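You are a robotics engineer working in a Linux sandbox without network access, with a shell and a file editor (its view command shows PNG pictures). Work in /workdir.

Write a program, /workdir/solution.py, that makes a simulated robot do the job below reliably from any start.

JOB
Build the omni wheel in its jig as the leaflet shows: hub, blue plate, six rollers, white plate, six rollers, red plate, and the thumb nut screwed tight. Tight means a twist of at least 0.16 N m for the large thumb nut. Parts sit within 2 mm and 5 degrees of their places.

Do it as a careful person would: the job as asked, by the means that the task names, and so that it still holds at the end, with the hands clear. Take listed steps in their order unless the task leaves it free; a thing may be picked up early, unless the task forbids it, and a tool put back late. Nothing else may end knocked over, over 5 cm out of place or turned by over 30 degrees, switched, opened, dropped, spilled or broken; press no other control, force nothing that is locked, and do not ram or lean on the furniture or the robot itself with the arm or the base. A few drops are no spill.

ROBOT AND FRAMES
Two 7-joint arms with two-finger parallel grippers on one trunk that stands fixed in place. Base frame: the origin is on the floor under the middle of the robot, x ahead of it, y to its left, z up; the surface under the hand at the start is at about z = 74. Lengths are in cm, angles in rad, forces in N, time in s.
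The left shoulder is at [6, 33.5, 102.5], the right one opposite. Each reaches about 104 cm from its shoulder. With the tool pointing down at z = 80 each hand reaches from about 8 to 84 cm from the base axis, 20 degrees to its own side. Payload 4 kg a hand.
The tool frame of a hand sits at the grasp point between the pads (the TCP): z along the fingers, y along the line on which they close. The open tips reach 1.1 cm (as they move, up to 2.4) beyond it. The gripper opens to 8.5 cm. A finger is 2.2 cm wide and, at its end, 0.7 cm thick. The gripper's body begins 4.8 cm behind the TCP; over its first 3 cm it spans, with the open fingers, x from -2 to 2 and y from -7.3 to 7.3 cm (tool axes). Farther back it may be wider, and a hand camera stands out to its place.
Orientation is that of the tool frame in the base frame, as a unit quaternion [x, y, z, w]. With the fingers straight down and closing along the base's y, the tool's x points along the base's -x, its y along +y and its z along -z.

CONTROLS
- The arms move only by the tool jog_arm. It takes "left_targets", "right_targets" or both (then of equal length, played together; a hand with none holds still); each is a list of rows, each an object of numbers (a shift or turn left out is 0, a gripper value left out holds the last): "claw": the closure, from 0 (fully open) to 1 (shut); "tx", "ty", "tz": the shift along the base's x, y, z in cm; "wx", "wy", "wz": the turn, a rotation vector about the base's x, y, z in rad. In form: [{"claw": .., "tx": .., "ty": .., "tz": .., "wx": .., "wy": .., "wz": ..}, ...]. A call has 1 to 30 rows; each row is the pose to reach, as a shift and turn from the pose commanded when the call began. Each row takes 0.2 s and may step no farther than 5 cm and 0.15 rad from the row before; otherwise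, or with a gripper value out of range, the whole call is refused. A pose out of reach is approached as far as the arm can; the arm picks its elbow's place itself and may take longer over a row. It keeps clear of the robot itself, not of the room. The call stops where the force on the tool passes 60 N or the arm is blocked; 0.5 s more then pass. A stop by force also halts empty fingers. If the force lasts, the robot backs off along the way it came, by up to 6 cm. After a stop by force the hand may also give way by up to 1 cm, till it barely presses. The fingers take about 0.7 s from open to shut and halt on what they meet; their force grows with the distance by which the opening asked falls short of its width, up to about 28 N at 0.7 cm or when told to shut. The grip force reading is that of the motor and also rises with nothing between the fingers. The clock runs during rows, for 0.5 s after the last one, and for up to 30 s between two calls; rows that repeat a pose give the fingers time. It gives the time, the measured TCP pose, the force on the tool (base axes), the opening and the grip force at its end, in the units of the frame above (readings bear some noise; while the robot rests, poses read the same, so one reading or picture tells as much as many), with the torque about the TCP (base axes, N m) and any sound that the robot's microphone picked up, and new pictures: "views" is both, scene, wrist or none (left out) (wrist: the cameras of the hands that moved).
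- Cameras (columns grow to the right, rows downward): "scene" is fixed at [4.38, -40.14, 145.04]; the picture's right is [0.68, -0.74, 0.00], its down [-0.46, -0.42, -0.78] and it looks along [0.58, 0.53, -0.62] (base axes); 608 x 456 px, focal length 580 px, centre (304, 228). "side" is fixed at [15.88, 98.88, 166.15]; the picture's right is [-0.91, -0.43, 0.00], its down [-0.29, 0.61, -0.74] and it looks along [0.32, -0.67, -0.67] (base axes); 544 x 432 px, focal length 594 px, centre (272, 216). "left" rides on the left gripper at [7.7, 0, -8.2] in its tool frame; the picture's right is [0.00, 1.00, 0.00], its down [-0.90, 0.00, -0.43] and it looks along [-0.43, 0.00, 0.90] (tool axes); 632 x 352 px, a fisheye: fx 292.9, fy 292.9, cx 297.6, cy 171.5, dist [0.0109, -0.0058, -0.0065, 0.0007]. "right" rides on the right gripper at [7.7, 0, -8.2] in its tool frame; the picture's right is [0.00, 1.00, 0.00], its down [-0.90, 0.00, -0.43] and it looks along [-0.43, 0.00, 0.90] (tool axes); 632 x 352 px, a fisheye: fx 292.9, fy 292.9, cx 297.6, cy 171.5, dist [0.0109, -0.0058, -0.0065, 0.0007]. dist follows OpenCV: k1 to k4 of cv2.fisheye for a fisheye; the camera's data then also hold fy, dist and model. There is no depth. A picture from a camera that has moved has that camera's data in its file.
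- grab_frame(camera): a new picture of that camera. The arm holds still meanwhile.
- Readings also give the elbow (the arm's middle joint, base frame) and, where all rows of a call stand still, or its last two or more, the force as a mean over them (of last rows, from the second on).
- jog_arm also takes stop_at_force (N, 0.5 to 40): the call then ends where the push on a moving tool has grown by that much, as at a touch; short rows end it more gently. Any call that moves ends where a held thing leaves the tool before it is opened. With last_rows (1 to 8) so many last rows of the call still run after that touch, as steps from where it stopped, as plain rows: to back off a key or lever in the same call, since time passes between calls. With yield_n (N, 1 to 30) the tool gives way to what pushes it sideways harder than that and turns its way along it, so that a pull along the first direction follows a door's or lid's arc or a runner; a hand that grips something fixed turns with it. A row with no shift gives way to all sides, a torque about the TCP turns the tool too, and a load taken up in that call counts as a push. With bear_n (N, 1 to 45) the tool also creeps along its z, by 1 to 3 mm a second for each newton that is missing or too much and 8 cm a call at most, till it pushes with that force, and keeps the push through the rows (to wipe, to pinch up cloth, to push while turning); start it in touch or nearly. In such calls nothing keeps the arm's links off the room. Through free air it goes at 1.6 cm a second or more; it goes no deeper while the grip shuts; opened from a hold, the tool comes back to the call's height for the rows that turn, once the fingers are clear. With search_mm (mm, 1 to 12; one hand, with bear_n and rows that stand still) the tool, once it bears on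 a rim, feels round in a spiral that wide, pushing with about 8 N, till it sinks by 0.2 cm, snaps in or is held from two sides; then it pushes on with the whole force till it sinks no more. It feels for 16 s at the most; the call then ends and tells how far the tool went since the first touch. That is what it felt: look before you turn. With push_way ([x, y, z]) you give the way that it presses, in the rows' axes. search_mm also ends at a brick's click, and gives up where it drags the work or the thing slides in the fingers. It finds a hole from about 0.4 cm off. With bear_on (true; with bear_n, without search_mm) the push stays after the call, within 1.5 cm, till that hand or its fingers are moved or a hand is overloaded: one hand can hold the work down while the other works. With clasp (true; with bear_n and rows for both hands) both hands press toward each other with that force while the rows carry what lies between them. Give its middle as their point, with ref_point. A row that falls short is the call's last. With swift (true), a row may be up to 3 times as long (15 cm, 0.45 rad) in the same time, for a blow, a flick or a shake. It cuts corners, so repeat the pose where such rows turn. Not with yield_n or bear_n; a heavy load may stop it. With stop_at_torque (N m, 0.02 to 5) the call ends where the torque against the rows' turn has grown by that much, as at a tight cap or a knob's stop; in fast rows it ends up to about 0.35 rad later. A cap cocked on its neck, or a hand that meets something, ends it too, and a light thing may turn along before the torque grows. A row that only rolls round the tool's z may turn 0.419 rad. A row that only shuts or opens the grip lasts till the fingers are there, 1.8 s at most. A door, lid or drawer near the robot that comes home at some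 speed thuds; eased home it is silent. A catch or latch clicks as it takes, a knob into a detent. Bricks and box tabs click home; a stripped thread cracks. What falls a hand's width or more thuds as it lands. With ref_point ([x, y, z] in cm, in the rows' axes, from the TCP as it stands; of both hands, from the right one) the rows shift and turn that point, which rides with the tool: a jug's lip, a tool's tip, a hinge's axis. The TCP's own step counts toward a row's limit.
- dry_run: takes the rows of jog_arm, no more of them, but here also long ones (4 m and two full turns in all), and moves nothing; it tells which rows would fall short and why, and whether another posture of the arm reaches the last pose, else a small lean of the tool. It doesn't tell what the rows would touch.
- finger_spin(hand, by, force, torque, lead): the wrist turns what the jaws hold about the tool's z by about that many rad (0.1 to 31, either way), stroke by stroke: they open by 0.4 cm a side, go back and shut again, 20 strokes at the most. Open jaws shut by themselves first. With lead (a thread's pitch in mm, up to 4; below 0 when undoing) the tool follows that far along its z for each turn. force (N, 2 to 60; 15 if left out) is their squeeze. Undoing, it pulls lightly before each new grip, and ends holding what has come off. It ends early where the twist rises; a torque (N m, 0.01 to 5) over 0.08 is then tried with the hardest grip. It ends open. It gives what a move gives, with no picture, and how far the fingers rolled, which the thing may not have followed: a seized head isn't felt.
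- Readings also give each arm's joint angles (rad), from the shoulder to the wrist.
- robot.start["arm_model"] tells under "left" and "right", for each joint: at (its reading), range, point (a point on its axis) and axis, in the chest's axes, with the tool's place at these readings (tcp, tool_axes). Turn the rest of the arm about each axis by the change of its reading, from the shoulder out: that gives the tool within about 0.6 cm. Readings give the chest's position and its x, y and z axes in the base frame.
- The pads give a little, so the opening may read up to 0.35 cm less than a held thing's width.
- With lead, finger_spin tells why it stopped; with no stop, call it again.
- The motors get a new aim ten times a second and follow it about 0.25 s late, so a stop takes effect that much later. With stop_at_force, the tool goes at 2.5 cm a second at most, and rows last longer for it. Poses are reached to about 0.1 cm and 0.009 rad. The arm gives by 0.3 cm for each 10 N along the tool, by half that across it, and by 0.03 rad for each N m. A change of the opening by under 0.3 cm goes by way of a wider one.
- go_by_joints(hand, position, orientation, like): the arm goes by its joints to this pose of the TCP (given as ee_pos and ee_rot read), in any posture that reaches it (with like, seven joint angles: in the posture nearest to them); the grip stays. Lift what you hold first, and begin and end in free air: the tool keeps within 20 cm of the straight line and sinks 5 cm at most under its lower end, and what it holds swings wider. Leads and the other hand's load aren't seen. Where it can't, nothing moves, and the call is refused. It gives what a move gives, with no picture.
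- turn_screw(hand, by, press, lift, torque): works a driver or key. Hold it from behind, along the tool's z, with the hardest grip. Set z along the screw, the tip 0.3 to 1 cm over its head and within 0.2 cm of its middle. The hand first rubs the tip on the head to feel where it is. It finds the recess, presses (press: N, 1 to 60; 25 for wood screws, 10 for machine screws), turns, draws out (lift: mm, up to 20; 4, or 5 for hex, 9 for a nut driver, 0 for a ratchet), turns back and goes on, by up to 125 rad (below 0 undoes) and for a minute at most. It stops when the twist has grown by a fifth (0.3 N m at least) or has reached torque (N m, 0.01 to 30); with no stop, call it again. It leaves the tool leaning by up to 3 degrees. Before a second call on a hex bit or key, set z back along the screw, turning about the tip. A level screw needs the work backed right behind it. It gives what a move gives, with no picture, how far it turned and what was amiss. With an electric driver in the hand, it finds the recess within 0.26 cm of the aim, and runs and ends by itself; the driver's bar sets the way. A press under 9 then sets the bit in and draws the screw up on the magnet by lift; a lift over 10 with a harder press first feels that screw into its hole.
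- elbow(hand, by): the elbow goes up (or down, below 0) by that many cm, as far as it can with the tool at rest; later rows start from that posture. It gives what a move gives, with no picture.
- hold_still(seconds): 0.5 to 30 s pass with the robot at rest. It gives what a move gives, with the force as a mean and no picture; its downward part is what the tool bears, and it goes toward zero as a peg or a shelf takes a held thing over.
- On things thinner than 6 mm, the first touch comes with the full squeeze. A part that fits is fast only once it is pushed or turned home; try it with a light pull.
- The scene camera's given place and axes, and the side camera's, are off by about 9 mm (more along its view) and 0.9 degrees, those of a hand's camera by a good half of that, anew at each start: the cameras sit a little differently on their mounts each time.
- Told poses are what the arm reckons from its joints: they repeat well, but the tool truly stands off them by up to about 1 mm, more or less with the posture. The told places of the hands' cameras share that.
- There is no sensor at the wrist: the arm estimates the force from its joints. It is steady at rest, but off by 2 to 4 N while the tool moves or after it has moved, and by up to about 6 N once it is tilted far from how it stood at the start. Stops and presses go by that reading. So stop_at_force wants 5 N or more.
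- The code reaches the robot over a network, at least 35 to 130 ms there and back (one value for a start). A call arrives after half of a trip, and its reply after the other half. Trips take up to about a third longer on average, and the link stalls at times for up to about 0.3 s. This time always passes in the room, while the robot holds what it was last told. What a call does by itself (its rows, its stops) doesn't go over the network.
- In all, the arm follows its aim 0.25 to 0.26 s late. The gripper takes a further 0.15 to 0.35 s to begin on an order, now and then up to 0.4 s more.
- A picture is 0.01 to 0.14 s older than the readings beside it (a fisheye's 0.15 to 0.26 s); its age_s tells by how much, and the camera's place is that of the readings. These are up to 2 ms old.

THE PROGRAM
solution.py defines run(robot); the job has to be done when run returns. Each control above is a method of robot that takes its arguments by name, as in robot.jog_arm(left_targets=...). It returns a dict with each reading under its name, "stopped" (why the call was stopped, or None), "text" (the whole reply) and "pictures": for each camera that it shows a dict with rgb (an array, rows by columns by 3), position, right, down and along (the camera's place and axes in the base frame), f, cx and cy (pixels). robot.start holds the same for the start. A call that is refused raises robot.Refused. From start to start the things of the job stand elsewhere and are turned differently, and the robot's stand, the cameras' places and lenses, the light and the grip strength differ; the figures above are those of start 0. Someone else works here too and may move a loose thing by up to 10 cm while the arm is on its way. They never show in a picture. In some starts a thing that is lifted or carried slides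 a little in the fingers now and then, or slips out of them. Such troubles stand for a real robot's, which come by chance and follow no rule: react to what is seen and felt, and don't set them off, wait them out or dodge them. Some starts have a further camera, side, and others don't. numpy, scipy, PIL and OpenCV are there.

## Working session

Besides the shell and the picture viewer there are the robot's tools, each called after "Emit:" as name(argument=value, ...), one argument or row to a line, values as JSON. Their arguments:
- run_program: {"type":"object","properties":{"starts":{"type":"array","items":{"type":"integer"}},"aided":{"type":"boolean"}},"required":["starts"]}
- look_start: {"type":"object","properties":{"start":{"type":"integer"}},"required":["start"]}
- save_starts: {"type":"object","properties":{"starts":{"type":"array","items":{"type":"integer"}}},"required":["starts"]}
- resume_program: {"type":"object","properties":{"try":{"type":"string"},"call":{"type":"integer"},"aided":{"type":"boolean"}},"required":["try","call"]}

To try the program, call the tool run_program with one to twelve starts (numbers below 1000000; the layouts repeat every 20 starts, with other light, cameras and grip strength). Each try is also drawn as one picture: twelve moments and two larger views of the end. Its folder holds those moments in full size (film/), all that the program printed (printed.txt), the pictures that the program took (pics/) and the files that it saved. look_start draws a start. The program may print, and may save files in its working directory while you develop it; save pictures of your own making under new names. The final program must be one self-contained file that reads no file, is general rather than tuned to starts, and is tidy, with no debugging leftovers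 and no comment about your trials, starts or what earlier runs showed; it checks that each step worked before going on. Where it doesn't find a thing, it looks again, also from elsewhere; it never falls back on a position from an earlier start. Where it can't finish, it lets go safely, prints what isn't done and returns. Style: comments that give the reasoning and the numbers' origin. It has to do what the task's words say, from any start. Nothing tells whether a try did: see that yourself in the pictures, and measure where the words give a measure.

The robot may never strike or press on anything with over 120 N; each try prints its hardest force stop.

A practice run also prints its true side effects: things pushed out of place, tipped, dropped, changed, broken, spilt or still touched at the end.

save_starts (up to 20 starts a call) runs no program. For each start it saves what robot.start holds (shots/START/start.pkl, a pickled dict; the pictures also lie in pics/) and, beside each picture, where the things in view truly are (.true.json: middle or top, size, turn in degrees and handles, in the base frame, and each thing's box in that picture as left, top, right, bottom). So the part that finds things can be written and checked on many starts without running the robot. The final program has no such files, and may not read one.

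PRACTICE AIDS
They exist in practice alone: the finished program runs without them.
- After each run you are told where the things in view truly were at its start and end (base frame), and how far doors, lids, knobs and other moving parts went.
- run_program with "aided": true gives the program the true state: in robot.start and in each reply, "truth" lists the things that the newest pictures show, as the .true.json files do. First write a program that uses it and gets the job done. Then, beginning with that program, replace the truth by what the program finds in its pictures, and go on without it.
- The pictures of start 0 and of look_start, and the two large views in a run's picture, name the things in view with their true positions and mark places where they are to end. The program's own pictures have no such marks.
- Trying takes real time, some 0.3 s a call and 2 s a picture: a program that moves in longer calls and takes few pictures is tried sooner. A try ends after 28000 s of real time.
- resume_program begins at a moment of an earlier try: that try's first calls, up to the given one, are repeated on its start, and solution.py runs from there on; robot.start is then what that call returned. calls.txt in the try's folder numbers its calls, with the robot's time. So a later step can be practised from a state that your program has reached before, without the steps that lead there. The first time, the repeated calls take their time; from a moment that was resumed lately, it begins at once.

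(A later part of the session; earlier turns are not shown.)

```bash
cd /workdir && ls && wc -l src/*.py my/*.py && cat src/00_head.py src/10_geom.py src/20_shapes.py
```

```text
__pycache__
my
pics
runs
shots
solution.py
src
start0
    15 src/00_head.py
    73 src/10_geom.py
   322 src/20_shapes.py
   171 src/30_vision.py
   129 src/40_find.py
   136 src/50_hand.py
    73 src/55_handling.py
   123 src/60_bench.py
   366 src/70_job.py
    42 my/base_x.py
    44 my/cam.py
    69 my/dev.py
     8 my/ed.py
    85 my/fit.py
    35 my/g1.py
    11 my/g2.py
    23 my/g3.py
    22 my/g4.py
    32 my/g5.py
    34 my/g6.py
     4 my/head.py
     3 my/known.py
    37 my/lib.py
    75 my/mock.py
     5 my/mont.py
     9 my/o1.py
     9 my/t1.py
    42 my/t2.py
    12 my/t3.py
    14 my/t4.py
    11 my/t5.py
    22 my/t6.py
     7 my/t7.py
    18 my/t8.py
    12 my/t9.py
    16 my/tr.py
    90 my/x1.py
     5 my/x2.py
  2204 total
"""Build the omni wheel in its jig."""
from collections import Counter
from dataclasses import dataclass
from functools import cache, cached_property
from itertools import islice, product
from operator import itemgetter

import cv2
import numpy as np
from numpy.linalg import inv, norm
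from scipy.spatial.transform import Rotation

TABLE = 74.0
first, second = itemgetter(0), itemgetter(1)

# ------------------------------------------------------------------ poses

UP = np.array([0.0, 0.0, 1.0])
SIXTH = np.pi / 3


def pose(place=(0, 0, 0), turn=(0, 0, 0)):
    """A 4 x 4 pose from a place and a rotation vector."""
    T = np.eye(4)
    T[:3, :3] = cv2.Rodrigues(np.array(turn, float))[0]
    T[:3, 3] = place
    return T


def level(x, y, z, yaw=0.0):
    return pose((x, y, z), (0, 0, yaw))


def spin(yaw):
    return level(0, 0, 0, yaw)


def pitch(angle):
    return pose(turn=(0, angle, 0))


def rise(z):
    return level(0, 0, z)


def apply(T, points):
    return np.asarray(points, float) @ T[:3, :3].T + T[:3, 3]


def heading(vector):
    return np.arctan2(vector[1], vector[0])


def yaw_of(T):
    return heading(T[:3, 0])


def tilt_of(T):
    return np.arccos(np.clip(T[2, 2], -1, 1))


def levelled(T):
    return level(*T[:3, 3], yaw_of(T))


def turn_of(T):
    return Rotation.from_matrix(T[:3, :3]).as_rotvec()


def wrap(angle, period=2 * np.pi):
    return (angle + period / 2) % period - period / 2


def unit(v):
    return v / (norm(v, axis=-1, keepdims=True) + 1e-12)


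def apart(A, B):
    """Distance of two poses in the table's plane."""
    return norm(A[:2, 3] - B[:2, 3])


def swing(a, b):
    """The shortest turn that takes direction a into b, as a rotation vector."""
    axis = np.cross(a, b)
    return unit(axis) * np.arctan2(norm(axis), np.dot(a, b))


# ----------------------------------------------------------------- shapes
# A shape gives its edges as seen from an eye (rows of point and tangent) and
# tells which points lie in it. All sizes were measured in calibrated close-up
# pictures of the parts.

BACKWARD = (1, 1, 1, -1, -1, -1)


def line(a, b, count, trim=0.12):
    """Samples along an edge, short of its corners, where the blur bends it."""
    a, b = np.array(a, float), np.array(b, float)
    along = unit(b - a)
    points = np.linspace(a + trim * along, b - trim * along, count)
    return np.c_[points, np.tile(along, (count, 1))]


def arc(radius, z, count, first=0.0, span=2 * np.pi):
    a = first + span * (np.arange(count) + 0.5) / count
    return np.c_[radius * np.cos(a), radius * np.sin(a), 0 * a + z, -np.sin(a), np.cos(a), 0 * a]


def moved(T, edges):
    return np.c_[apply(T, edges[:, :3]), edges[:, 3:] @ T[:3, :3].T]


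def sixfold(edges, first=0.0):
    return np.vstack([moved(spin(first + k * SIXTH), edges) for k in range(6)])


def outline(corners, z, spacing):
    return np.vstack([line((*a, z), (*b, z), max(2, int(norm(np.subtract(a, b)) / spacing)))
                      for a, b in zip(corners, corners[1:])])


def rectangle(a, b, z, spacing=0.5):
    return outline([(a, -b), (a, b), (-a, b), (-a, -b), (a, -b)], z, spacing)


def hexagon(flat, z, first=0.0):
    side = flat * np.tan(SIXTH / 2)
    return sixfold(line((flat, -side, z), (flat, side, z), 6), first)


def faces_eye(edges, eye):
    """For a level outline run anticlockwise: does the wall under it face the eye?"""
    return np.sum((eye - edges[:, :3]) * np.cross(edges[:, 3:], UP), axis=1) > 0


def near_side(edges, eye):
    return edges[faces_eye(edges, eye)]


def far_side(edges, eye):
    return edges[~faces_eye(edges, eye)]


def crisp(edges, eye, depth):
    """Leave out edges whose wall shows as a sliver of 0.4 to 4 px (at 293 px to
    the radian): its upper and lower edge blur into one that lies between them."""
    sight = eye - edges[:, :3]
    across = unit(np.cross(sight, edges[:, 3:]))
    wall = 293 * depth * abs(across[:, 2]) / norm(sight, axis=1)
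    return edges[~faces_eye(edges, eye) | (wall < 0.4) | (wall > 4)]


def sector(P, first=0.0):
    """Coordinates of points along and across the nearest of six directions."""
    a = wrap(np.arctan2(P[..., 1], P[..., 0]) - first, SIXTH)
    r = np.hypot(P[..., 0], P[..., 1])
    return r * np.cos(a), r * abs(np.sin(a))


def between(values, low, high, margin):
    return (values > low - margin) & (values < high + margin)


def in_disc(P, radius, low, high, margin):
    return (np.hypot(P[..., 0], P[..., 1]) < radius + margin) & between(P[..., 2], low, high, margin)


def in_box(P, a, b, low, high, margin):
    return (abs(P[..., 0]) < a + margin) & (abs(P[..., 1]) < b + margin) & between(P[..., 2], low, high, margin)


def lattice(xs, ys, zs):
    return np.stack(np.meshgrid(xs, ys, zs), axis=-1).reshape(-1, 3)


@cache
def body(shape):
    """Points throughout a part."""
    steps = np.linspace(-shape.size, shape.size, 19)
    points = lattice(steps, steps, steps)
    return points[shape.holds(points, 0.05)]


class Fingers:
    """Both fingers at one opening, in the tool's frame."""
    HALF, THICK, LONG = 1.096, 0.66, 3.75
    size = 12.0

    def __init__(self, width):
        self.face = width / 2 + 0.012
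        self.tip = self.reach(width)

    @staticmethod
    def reach(width):
        """How far the tips stand beyond the TCP: they swing on links of 5.715 cm."""
        return 2.38 - 5.715 + np.sqrt(5.715 ** 2 - (width / 2 - 0.572) ** 2)

    def silhouette(self, grow=0.0):
        """The part of the pads' outline that stands dark against the room."""
        x, z, edges = self.HALF + grow, self.tip + grow, []
        for y in (self.face, -self.face):
            out = np.sign(y)
            edges += [line((-x, y, z), (x, y, z), 8, 0.4),
                      line((-x, y, z), (-x, y, z - self.LONG), 14, 0.5),
                      line((x - 0.073, y, z - 0.229), (x - 0.073, y + out * self.THICK, z - 0.229), 5)]
        return np.vstack(edges)

    def edges(self, eye):
        x, z, edges = self.HALF, self.tip, [self.silhouette()]
        for side in (1, -1):
            inner, outer = side * (self.face + 0.146), side * (self.face + self.THICK)
            edges += [line((x, y, z), (x, y, z - self.LONG), 14, 0.4) for y in (inner, outer)]
            edges.append(line((x, inner, z - self.LONG), (x, outer, z - self.LONG), 4))
        return np.vstack(edges)

    def holds(self, P, margin):
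        x, out, back = abs(P[..., 0]), abs(P[..., 1]) - self.face, self.tip - P[..., 2]
        pad = (x < self.HALF + margin) & between(out, 0, self.THICK, margin) & between(back, 0.2, self.LONG, margin)
        rib = (x < 0.8 + margin) & between(out, 0.5, 1.5, margin) & between(back, 0.7, 5, margin)
        links = (x < 2 + margin) & between(out, 0.1, 4, margin) & between(back, 4.2, 11, margin)
        return pad | rib | links

    def envelope(self):
        """Points on what may bump: pads, ribs, links, palm, camera, the box opposite it, wrist."""
        sides = np.array([[1], [-1]])
        return np.vstack([
            lattice((-self.HALF, 0, self.HALF), sides * (self.face + np.array([0, self.THICK])),
                    self.tip - np.array([0, 0.7, 1.5, 2.5, 3.7])),
            lattice((-0.7, 0.7), sides * (self.face + 1.4), self.tip - np.array([2.5, 4])),
            lattice((-1.5, 1.5), sides * (self.face + np.array([1, 3])), self.tip - np.array([5.2, 7])),
            lattice((-2, 0, 2), (-3, -1, 1, 3), -4.8),
            lattice((6.5, 8.4, 10.3), (-2, 0, 2), (-7.7, -10, -12)),
            lattice((-3.5, -6), (-2, 0, 2), (-8, -12)),
            lattice(8.5, (-4.5, 0, 4.5), (-14, -17)),
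            *(arc(4.5, z, 8)[:, :3] for z in (-9, -14, -20, -26, -32))])


class Plate:
    """A plate: the origin is the middle of its top, x points at a roller's pocket.

    Each pocket narrows inward to a notch for a finger. hole is the angle from a
    pocket to a flat of the hexagonal hole. The white plate has a second star
    under the first, turned by half a pocket."""
    RIM, NOTCH, NOTCH_HALF, STEP, POCKET_HALF, HOLE = 6.05, 2.755, 1.15, 3.975, 1.68, 0.965
    AXLE, SLOT_HALF, SLOT_END = 5.16, 0.24, 2.28
    size = 7.0

    def __init__(self, thick, star, hole, slots):
        self.thick, self.star, self.hole = thick, star, hole
        w, inner, outer = self.POCKET_HALF, self.AXLE - self.SLOT_HALF, self.AXLE + self.SLOT_HALF
        side = [(self.NOTCH, self.NOTCH_HALF), (self.STEP, self.NOTCH_HALF), (self.STEP, w)]
        if slots:
            side += [(inner, w), (inner, self.SLOT_END), (outer, self.SLOT_END), (outer, w)]
        else:
            side.append((np.sqrt(self.RIM ** 2 - w ** 2), w))
        pocket = outline([(x, -y) for x, y in side[::-1]] + side, 0, 0.22)
        gap = np.arcsin(w / self.RIM) + 0.03
        self.top = np.vstack([sixfold(np.vstack([pocket, arc(self.RIM, 0, 10, gap, SIXTH - 2 * gap)])),
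                              hexagon(self.HOLE, 0, hole) * BACKWARD])

    def edges(self, eye):
        return crisp(self.top, eye, 0.9)

    def holds(self, P, margin):
        along, across = sector(P, np.where(P[..., 2] < -self.star, SIXTH / 2, 0) if self.star < self.thick else 0)
        cut = (((along > self.NOTCH + margin) & (across < self.NOTCH_HALF - margin))
               | ((along > self.STEP + margin) & (across < self.POCKET_HALF - margin))
               | (sector(P, self.hole)[0] < self.HOLE - margin))
        return in_disc(P, self.RIM, -self.thick, 0, margin) & ~cut


class Hub:
    """The hub: the origin is the middle of its foot, x is normal to a flat."""
    FLAT, FLANGE, STUB, SEAT, SHOULDER, STUD, TOP = 0.91, 1.8, 1.0, 1.4, 5.6, 0.45, 6.4
    size = 7.0

    def edges(self, eye):
        corner = (self.FLAT, self.FLAT * np.tan(SIXTH / 2))
        edges = [arc(self.FLANGE, self.SEAT, 56), hexagon(self.FLAT, self.SHOULDER), arc(self.STUD, self.TOP, 14),
                 sixfold(line((*corner, self.SEAT), (*corner, self.SHOULDER), 12, 0.25))]
        if unit(eye)[2] < 0.7:
            edges += [arc(self.FLANGE, self.STUB, 40), hexagon(self.FLAT, 0),
                      sixfold(line((*corner, 0), (*corner, self.STUB), 3))]
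        return np.vstack(edges)

    def holds(self, P, margin):
        shaft = (sector(P)[0] < self.FLAT + margin) & between(P[..., 2], 0, self.SHOULDER, margin)
        return shaft | in_disc(P, self.FLANGE, self.STUB, self.SEAT, margin) | in_disc(P, self.STUD, 0, self.TOP, margin)


class Nut:
    """The thumb nut, a knurled disc on a collar: the origin is the middle of its top."""
    RIM, BORE, DISC, COLLAR, HIGH = 1.565, 0.5, 0.9, 0.9, 1.3
    size = 2.5

    def edges(self, eye):
        return np.vstack([arc(self.RIM, 0, 48), arc(self.BORE, 0, 20), near_side(arc(self.RIM, -self.DISC, 32), eye)])

    def holds(self, P, margin):
        return in_disc(P, self.RIM, -self.DISC, 0, margin) | in_disc(P, self.COLLAR, -self.HIGH, 0, margin)


class Roller:
    """A roller, a barrel on a pin: the origin is its middle, x its axis."""
    BELLY, END, HALF, PIN, PIN_END = 1.085, 0.865, 1.61, 0.2, 2.2
    size = 2.6

    def radius(self, x):
        return self.BELLY - (self.BELLY - self.END) * (x / self.HALF) ** 2

    @staticmethod
    def contour(x, r, slope, eye):
        """Where the lines of sight graze a body turned about x."""
        graze = (r + slope * (eye[0] - x)) / np.hypot(eye[1], eye[2])
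        edges = []
        for side in (1, -1):
            a = np.arctan2(eye[2], eye[1]) + side * np.arccos(np.clip(graze, -1, 1))
            along = unit(np.c_[0 * x + 1, slope * np.cos(a), slope * np.sin(a)])
            edges.append(np.c_[x, r * np.cos(a), r * np.sin(a), along])
        return edges

    def edges(self, eye):
        x = np.linspace(-1, 1, 14) * (self.HALF - 0.12)
        edges = self.contour(x, self.radius(x), -2 * (self.BELLY - self.END) * x / self.HALF ** 2, eye)
        for end in (1, -1):
            rim = arc(self.END, end * self.HALF, 28)[:, [2, 0, 1, 5, 3, 4]]
            # Of an end's rim only the half against the background has contrast.
            toward = unit(rim[:, 1:3]) @ unit(eye[1:])
            edges.append(rim[toward < -0.2] if end * eye[0] > self.HALF else rim[toward > 0.3])
        return np.vstack(edges)

    def holds(self, P, margin):
        x, r = abs(P[..., 0]), np.hypot(P[..., 1], P[..., 2])
        return (((x < self.HALF + margin) & (r < self.radius(x) + margin))
                | ((x < self.PIN_END + margin) & (r < self.PIN + margin)))


class Jig:
    """The jig: the origin is the floor of its socket, level with the base plate's
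    top; x runs along the plate and is normal to a flat of the socket."""
    LONG, WIDE, BASE, BOSS, HIGH, RECESS, SOCKET = 7.5, 4.5, 0.4, 3.59, 1.4, 1.97, 0.965
    size = 9.0

    def edges(self, eye):
        return np.vstack([crisp(rectangle(self.LONG, self.WIDE, 0, 0.4), eye, self.BASE),
                          near_side(arc(self.BOSS, self.HIGH, 60), eye),
                          far_side(arc(self.RECESS, self.HIGH, 40), eye), hexagon(self.SOCKET, Hub.STUB)])

    def holds(self, P, margin):
        hollow = in_disc(P, self.RECESS, Hub.STUB, 9, -margin) | (sector(P)[0] < self.SOCKET - margin)
        return (in_box(P, self.LONG, self.WIDE, -self.BASE, 0, margin)
                | (in_disc(P, self.BOSS, 0, self.HIGH, margin) & ~hollow))


class Tray:
    """The board under the plates: the origin is the middle of its top."""
    LONG, WIDE, THICK = 12.95, 12.45, 1.0
    size = 19.0

    def edges(self, eye):
        return rectangle(self.LONG, self.WIDE, 0)

    def holds(self, P, margin):
        return in_box(P, self.LONG, self.WIDE, -self.THICK, 0, margin)


class Rack:
    """The rollers' rack: the origin is amid the rollers, x runs along their axes."""
    HALF, HIGH, FLOOR, RAIL_TOP, RAIL_END, RAIL = 9.5, 2.25, -1.35, 0.2, 8.5, (1.7, 2.4)
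    ROWS, PITCH = (-6.0, 0.0, 6.0), 4.6
    size = 14.0

    def __init__(self):
        self.slots = [level(x, k * self.PITCH, 0) for x in self.ROWS for k in (-1.5, -0.5, 0.5, 1.5)]
        inner, outer = self.RAIL
        rail = np.vstack([line((outer, -2, self.RAIL_TOP), (outer, 2, self.RAIL_TOP), 6),
                          line((inner, 2, self.RAIL_TOP), (inner, -2, self.RAIL_TOP), 6)])
        self.rails = np.vstack([moved(level(x, k * self.PITCH, 0, turn), rail)
                                for x in self.ROWS for k in (-1, 0, 1) for turn in (0, np.pi)])

    def edges(self, eye):
        return np.vstack([crisp(rectangle(self.HALF, self.HALF, self.FLOOR), eye, 0.9), crisp(self.rails, eye, 1.5)])

    def holds(self, P, margin):
        rail = between(abs(wrap(P[..., 0], self.ROWS[2])), *self.RAIL, margin)
        return (in_box(P, self.HALF, self.HALF, -self.HIGH, self.FLOOR, margin)
                | (rail & in_box(P, self.HALF - 1, self.RAIL_END, self.FLOOR, self.RAIL_TOP, margin)))


class Leaflet:
    """The leaflet and its prop: the origin is the middle of its foot, x points behind it."""
    HALF, HIGH, DEEP, SLOPE = 21.0, 26.0, 19.0, np.tan(np.radians(30))
    size = 38.0

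    def edges(self, eye):
        return np.vstack([line((0, self.HALF, 0), (0, -self.HALF, 0), 60)]
                         + [line((0, y, 0), (12 * self.SLOPE, y, 12), 20) for y in (self.HALF, -self.HALF)])

    def holds(self, P, margin):
        front = P[..., 2] * self.SLOPE
        return between(P[..., 0], front, self.DEEP, margin) & in_box(P, self.DEEP, self.HALF, 0, self.HIGH, margin)


HUB, NUT, ROLLER, JIG, TRAY, RACK, LEAFLET = Hub(), Nut(), Roller(), Jig(), Tray(), Rack(), Leaflet()
BLUE = Plate(thick=1.0, star=1.0, hole=0.0, slots=True)
WHITE = Plate(thick=2.4, star=1.5, hole=SIXTH / 2, slots=True)
RED = Plate(thick=0.9, star=0.9, hole=SIXTH / 2, slots=False)
```

```bash
cd /workdir && cat src/30_vision.py src/40_find.py
```

```text
# --------------------------------------------------------------- pictures

# The hand camera's told pose in the tool's frame.
TOLD_MOUNT = pose((7.68, 0, -8.24), (0, 0, np.pi / 2)) @ pose(turn=(-0.4446, 0, 0))


def sample(image, pixels, how=cv2.INTER_LINEAR):
    pixels = pixels.astype(np.float32)
    return cv2.remap(image, pixels[..., 0], pixels[..., 1], how, borderMode=cv2.BORDER_REPLICATE)


class View:
    """A picture of a hand's camera, with the tool's pose at that moment."""

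    def __init__(self, picture, mount, width):
        told = pose(picture["position"])
        axes = np.array([picture["right"], picture["down"], picture["along"]]).T
        told[:3, :3] = Rotation.from_matrix(axes).as_matrix()
        self.tool = told @ inv(TOLD_MOUNT)
        self.mount = mount
        self.fingers = Fingers(width)
        self.rgb = cv2.GaussianBlur(np.asarray(picture["rgb"], np.float32), (0, 0), 0.6)
        self.focal, self.dist = picture["f"], picture["dist"]
        # The told centre counts from the picture's corner, OpenCV from a pixel's middle.
        self.centre = np.array([picture["cx"], picture["cy"]]) - 0.5

    @property
    def camera(self):
        return self.tool @ self.mount

    @cached_property
    def finger_mask(self):
        points = np.mgrid[-2:2.1:0.25, -9:9:0.25, -9:3:0.25].reshape(3, -1).T
        pixels = self.pixels(apply(inv(self.mount), points[self.fingers.holds(points, 0.1)]))
        mask = np.zeros(self.rgb.shape[:2], np.uint8)
        mask[tuple(pixels[self.shows(pixels, 0)].astype(int).T[::-1])] = 255
        return cv2.dilate(mask, np.ones((13, 13)))

    def pixels(self, points):
        """Fisheye projection of points given in the camera's frame."""
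        r = np.hypot(points[..., 0], points[..., 1]) + 1e-9
        angle = np.arctan2(r, points[..., 2])
        bent = angle * np.polyval([*self.dist[::-1], 1], np.minimum(angle, 1.3) ** 2)
        return self.focal * points[..., :2] * (bent / r)[..., None] + self.centre

    def project(self, points):
        return self.pixels(apply(inv(self.camera), points))

    def shows(self, pixels, border=4):
        """Are the pixels in the picture and in the lens's circle of 1.08 rad?"""
        rows, columns = self.rgb.shape[:2]
        return (between(pixels[..., 0], 0, columns - 1, -border) & between(pixels[..., 1], 0, rows - 1, -border)
                & (norm(pixels - self.centre, axis=-1) < 1.08 * self.focal - border))

    def find_edges(self, edges, reach):
        """For model edges (camera frame), the strongest near step of colour
        across each: whether there is one, its pixel and the edge's normal."""
        pixels = self.pixels(edges[:, :3])
        along = unit(self.pixels(edges[:, :3] + 0.01 * edges[:, 3:]) - pixels)
        normal = np.c_[along[:, 1], -along[:, 0]]
        offsets = np.arange(-reach - 1, reach + 1.01, 0.5)
        scan = pixels[:, None] + offsets[:, None] * normal[:, None]
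        before, middle, after = (sample(self.rgb, scan + k * along[:, None], cv2.INTER_CUBIC) for k in (-1, 0, 1))
        profile = (before + middle + after) / 3
        step = norm(profile[:, 2:] - profile[:, :-2], axis=2)
        askew = norm(after - before, axis=2)[:, 2:-2] / 2
        low, peak, high = step[:, :-2], step[:, 1:-1], step[:, 2:]
        # The grain makes steps of up to 3 levels; an edge over 30 degrees askew is another one.
        strength = np.where((peak > low) & (peak >= high) & (peak > 3.5) & (askew < 0.6 * peak), peak, 0)
        best = np.argmax(strength * np.exp(-0.5 * (offsets[2:-2] / reach) ** 2), axis=1)
        at = np.arange(len(best)), best
        offset = offsets[2:-2][best] + 0.25 * (low[at] - high[at]) / np.minimum(low[at] - 2 * peak[at] + high[at], -1e-6)
        return strength[at] > 0, pixels + offset[:, None] * normal, normal


SIGHT_STEPS = np.r_[np.arange(0.08, 2, 0.12), np.arange(2, 9, 0.3)]


def hidden(points, eye, shape, margin):
    """Which points does the shape hide from the eye? All in the shape's frame."""
    sight = unit(eye - points)
    nearest = -np.sum(points * sight, axis=1)
    close = norm(points + np.maximum(nearest, 0)[:, None] * sight, axis=1) < shape.size
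    result = np.zeros(len(points), bool)
    if margin < 0:
        steps = SIGHT_STEPS[None]
    else:
        steps = np.maximum(nearest[close, None] + np.arange(-shape.size, shape.size, 0.3), 0.25)
    result[close] = shape.holds(points[close, None] + steps[..., None] * sight[close, None], margin).any(axis=1)
    return result


class Sighting:
    """One shape in one view. where(x) is its pose in the camera's frame for the
    unknowns x of a fit; others are (shape, pose in the room) that may hide it."""

    def __init__(self, view, shape, where, others=()):
        self.view, self.shape, self.where = view, shape, where
        self.others = [] if shape is view.fingers else [(view.fingers, view.tool), *others]

    def choose_edges(self, x):
        T = self.where(x)
        eye = inv(T)[:3, 3]
        edges = self.shape.edges(eye)
        edges = edges[self.view.shows(self.view.pixels(apply(T, edges[:, :3])))]
        if self.others:
            edges = edges[~hidden(edges[:, :3], eye, self.shape, -0.03)]
        self.in_view = len(edges)
        for shape, place in self.others:
            to_other = inv(place) @ self.view.camera
            edges = edges[~hidden(apply(to_other @ T, edges[:, :3]), to_other[:3, 3], shape, 0.08)]
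        self.edges = edges

    def match(self, x, reach):
        self.points, self.pixels, self.normals = np.zeros((0, 3)), np.zeros((0, 2)), np.zeros((0, 2))
        if len(self.edges):
            found, pixels, normals = self.view.find_edges(moved(self.where(x), self.edges), reach)
            self.points, self.pixels, self.normals = self.edges[found, :3], pixels[found], normals[found]

    def misfit(self, x):
        return np.sum((self.view.pixels(apply(self.where(x), self.points)) - self.pixels) * self.normals, axis=1)


def fit(sightings, spread, reaches):
    """Find the unknowns, expected within spread of zero, that lay the model edges
    on those of the pictures. The search narrows through reaches (px). Also gives
    the share of edge samples that are met within 0.8 px."""
    spread = np.asarray(spread, float)
    x = np.zeros(len(spread))

    def misfit(x):
        return np.concatenate([s.misfit(x) for s in sightings])

    for round_, reach in enumerate(reaches):
        for s in sightings:
            if round_ in (0, len(reaches) - 2):
                s.choose_edges(x)
            s.match(x, reach)
        now = misfit(x)
        slopes = np.array([(misfit(x + 1e-4 * e) - now) / 1e-4 for e in np.eye(len(x))]).T
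        change = 0 * x
        for _ in range(4):
            # Cauchy weights; an edge is good to about 0.7 px, as neighbours err alike.
            weight = 2 / (1 + ((now + slopes @ change) / (reach / 3)) ** 2)
            change = -np.linalg.solve(slopes.T * weight @ slopes + np.diag(spread ** -2),
                                      slopes.T @ (weight * now) + x / spread ** 2)
        x = x + change
    # A few samples of a thing that is mostly hidden prove nothing.
    due = sum(max(len(s.edges), 0.4 * s.in_view) for s in sightings)
    return x, np.sum(abs(misfit(x)) < 0.8) / max(20, due)


def calibrate(views):
    """The camera's true pose on the tool, from the fingers at several openings."""
    lights = [np.log(np.clip(cv2.GaussianBlur(view.rgb.max(axis=2), (0, 0), 1.5), 30, 120)) for view in views]
    results = []
    # Try shifts of up to three times the stated error, which is largest along the view.
    for depth in np.arange(-2.4, 2.41, 0.3):
        shifts = np.mgrid[-1.6:1.61:0.1, -1.6:1.61:0.1, 0:1].reshape(3, -1).T + (0, 0, depth)
        contrast = 0
        for view, light in zip(views, lights):
            for grow in (0.15, -0.15):
                points = apply(inv(TOLD_MOUNT), view.fingers.silhouette(grow)[::2, :3])
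                contrast += np.sign(grow) * sample(light, view.pixels(points - shifts[:, None])).mean(axis=1)
        rough = TOLD_MOUNT @ pose(shifts[np.argmax(contrast)])
        sightings = [Sighting(view, view.fingers, lambda x: inv(rough @ pose(x[:3], x[3:]))) for view in views]
        x, share = fit(sightings, [0.5] * 3 + [0.006] * 3, (5, 4, 3, 2, 1.5, 1.5))
        results.append((rough @ pose(x[:3], x[3:]), share))
    return max(results, key=lambda result: result[1])


# ---------------------------------------------------------- finding things

# Expected errors of a guess along and about a thing's own axes. 0.004 rad is
# what the calibration leaves of the camera's turn.
STANDING = (0.5, 0.5, 0.1, 0.004, 0.004, 0.2)
LOOSE = (0.5, 0.5, 0.6, 0.08, 0.08, 0.2)
WIDE, NARROW = (8, 6, 4, 3, 2, 1.5), (4, 3, 2, 1.5)


def locate(shape, guess, views, spread, others=(), reaches=WIDE):
    """Refine a pose by the edges in some views; gives it and the share of edges met."""
    def sighting(k, view):
        to_camera = inv(view.camera) @ guess
        slack = slice(3 * k + 3, 3 * k + 6)
        return Sighting(view, shape, lambda x: to_camera @ pose(x[:3] + (x[slack] if k else 0), x[3:6]), others)

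    # Told poses disagree by about half a millimetre, so later views may shift against the first.
    x, share = fit([sighting(k, view) for k, view in enumerate(views)],
                   [*spread] + [0.05] * 3 * (len(views) - 1), reaches)
    return guess @ pose(x[:3], x[3:6]), share


def tint(first, second, low, high):
    """A measure from 0 to 1 of how far one colour channel exceeds another."""
    def measure(rgb):
        excess = (rgb[..., first] - rgb[..., second]) / (rgb.sum(axis=-1) + 20)
        return np.clip((excess - low) / (high - low), 0, 1)
    return measure


def paleness(rgb):
    """Paper, steel and the white plate are far richer in blue than wood and grey plastic."""
    return np.log(np.clip(rgb[..., 2], 60, 230))


def darkness(rgb):
    return -np.log(np.clip(rgb.max(axis=-1), 50, 130))


# As shares of the channels' sum, wood has 0.2 to 0.3 more red than blue, 0.1 to
# 0.15 more red than green and as much more green than blue.
BLUENESS, REDNESS = tint(2, 0, 0.12, 0.22), tint(0, 1, 0.2, 0.3)
GREYNESS, BRASSINESS = tint(2, 0, -0.16, -0.04), tint(1, 2, 0.13, 0.27)


class Pattern:
    """How a resting thing looks from above: level outlines, run anticlockwise,
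    with more of some colour at gap inside them than outside. rests are the
    poses that look like this, spread is how well a match tells them."""

    def __init__(self, rests, colour, outlines, gap, period, spread):
        self.rests, self.colour, self.spread = rests, colour, spread
        edges = np.vstack(outlines)
        out = gap * np.cross(edges[:, 3:], UP)
        self.probes = np.vstack([edges[:, :3] - out, edges[:, :3] + out])
        self.weights = np.repeat([1, -1], len(edges)) / len(edges)
        # From one yaw to the next the farthest probe moves by one gap.
        self.yaws = np.arange(0, period, gap / norm(edges[:, :2], axis=1).max()) if period else [0.0]


def flat_pattern(z, colour, edges, gap, period, spread=STANDING):
    rest = rise(TABLE + z)
    return [Pattern([rest], colour, [moved(rest, edges)], gap, period, spread)]


PATTERNS = {
    JIG: flat_pattern(JIG.BASE, GREYNESS, rectangle(JIG.LONG, JIG.WIDE, 0), 0.6, np.pi),
    TRAY: flat_pattern(TRAY.THICK, GREYNESS, rectangle(TRAY.LONG, TRAY.WIDE, 0), 0.8, np.pi),
    RACK: flat_pattern(RACK.HIGH, paleness, RACK.rails, 0.35, np.pi),
    LEAFLET: flat_pattern(0, paleness, outline([(4, 21), (0, 21), (0, -21), (4, -21)], 0, 0.5), 1.0, 2 * np.pi),
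    # The tray's stands hold the plates 2 cm over the table.
    BLUE: flat_pattern(2 + BLUE.thick, BLUENESS, RED.top, 0.3, SIXTH, LOOSE),
    WHITE: flat_pattern(2 + WHITE.thick, paleness, RED.top, 0.3, SIXTH, LOOSE),
    RED: flat_pattern(2 + RED.thick, REDNESS, RED.top, 0.3, SIXTH, LOOSE),
    # The nut lies flat or leans on an edge.
    NUT: [Pattern([rise(TABLE + 2)] + [level(0, 0, TABLE + 1.6, k * SIXTH) @ pitch(0.6) @ rise(0.4) for k in range(6)],
                  BRASSINESS, [arc(NUT.RIM, TABLE + 1.6, 36), arc(NUT.BORE, TABLE + 1.6, 8) * BACKWARD],
                  0.4, 0, (0.5, 0.5, 0.6, 0.15, 0.15, 0.001))],
    # A toppled hub rests on its flange and its shoulder, 100 degrees from upright.
    HUB: [Pattern([level(0, 0, TABLE + 0.2, k * SIXTH / 3) for k in range(3)], paleness,
                  [arc(HUB.FLANGE, TABLE + 1.6, 36), arc(HUB.FLAT, TABLE + 5.8, 18)],
                  0.4, 0, (0.5, 0.5, 0.4, 0.02, 0.02, 0.3)),
          Pattern([spin(end) @ level(-2.8, 0, TABLE + 2.2) @ pitch(np.radians(100)) @ spin(roll)
                   for end in (0, np.pi) for roll in (0, SIXTH / 2)], paleness,
                  [rectangle(2.8, HUB.FLAT, TABLE + 2, 0.3)], 0.5, np.pi, (0.5, 0.5, 0.5, 0.15, 0.08, 0.3))],
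    ROLLER: flat_pattern(1.6, darkness, rectangle(ROLLER.HALF, 1.0, 0, 0.3), 0.45, np.pi,
                         (0.5, 0.5, 0.8, 0.001, 0.1, 0.3)),
}
CELL = 0.2


def mosaic(views, colour, xs, ys, z):
    """A map of a colour at one height; each spot is taken mainly from the nearest view."""
    grid = np.stack(np.meshgrid(xs, ys, [z], indexing="ij"), axis=-1)[:, :, 0]
    total, weights = 0, 1e-12
    for view in views:
        pixels = view.project(grid)
        seen = view.shows(pixels) & (sample(view.finger_mask, pixels) == 0)
        weight = seen * (30 / norm(grid - view.camera[:3, 3], axis=-1)) ** 10
        total, weights = total + weight * sample(colour(view.rgb), pixels), weights + weight
    return (total / weights).astype(np.float32), (weights > 1e-9).astype(np.float32)


def scan(pattern, views, area, lift=0.0):
    """The level poses in an area (x from, x to, y from, y to) that match a pattern, the best first."""
    half = int(norm(pattern.probes[:, :2], axis=1).max() / CELL) + 2
    xs, ys = (np.arange(low - half * CELL, high + half * CELL, CELL) for low, high in (area[:2], area[2:]))
    layers = []
    for z in np.unique(pattern.probes[:, 2]):
        plan, seen = mosaic(views, pattern.colour, xs, ys, z + lift)
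        # Unseen spots get the colour of their surroundings, so that they make no edges.
        around = cv2.blur(plan * seen, (41, 41)) + 1e-4 * plan.sum() / (seen.sum() + 1)
        layers.append((z, np.where(seen > 0, plan, around / (cv2.blur(seen, (41, 41)) + 1e-4))))
    best, best_yaw = np.full((len(xs), len(ys)), -np.inf, np.float32), np.zeros((len(xs), len(ys)))
    for yaw in pattern.yaws:
        cells = np.round(apply(spin(yaw), pattern.probes)[:, :2] / CELL).astype(int) + half
        score = 0
        for z, plan in layers:
            kernel, here = np.zeros((2 * half + 1,) * 2, np.float32), pattern.probes[:, 2] == z
            np.add.at(kernel, tuple(cells[here].T), pattern.weights[here])
            score = score + cv2.filter2D(plan, -1, kernel)
        score = cv2.GaussianBlur(score, (0, 0), 1.0)
        best_yaw[score > best] = yaw
        best = np.maximum(best, score)
    peaks = np.argwhere(((best == cv2.dilate(best, np.ones((11, 11)))) & (best > 0.06))[half:-half, half:-half]) + half
    peaks = sorted(map(tuple, peaks), key=lambda cell: -best[cell])
    return [(best[i, j], level(xs[i], ys[j], lift, best_yaw[i, j])) for i, j in peaks]
```

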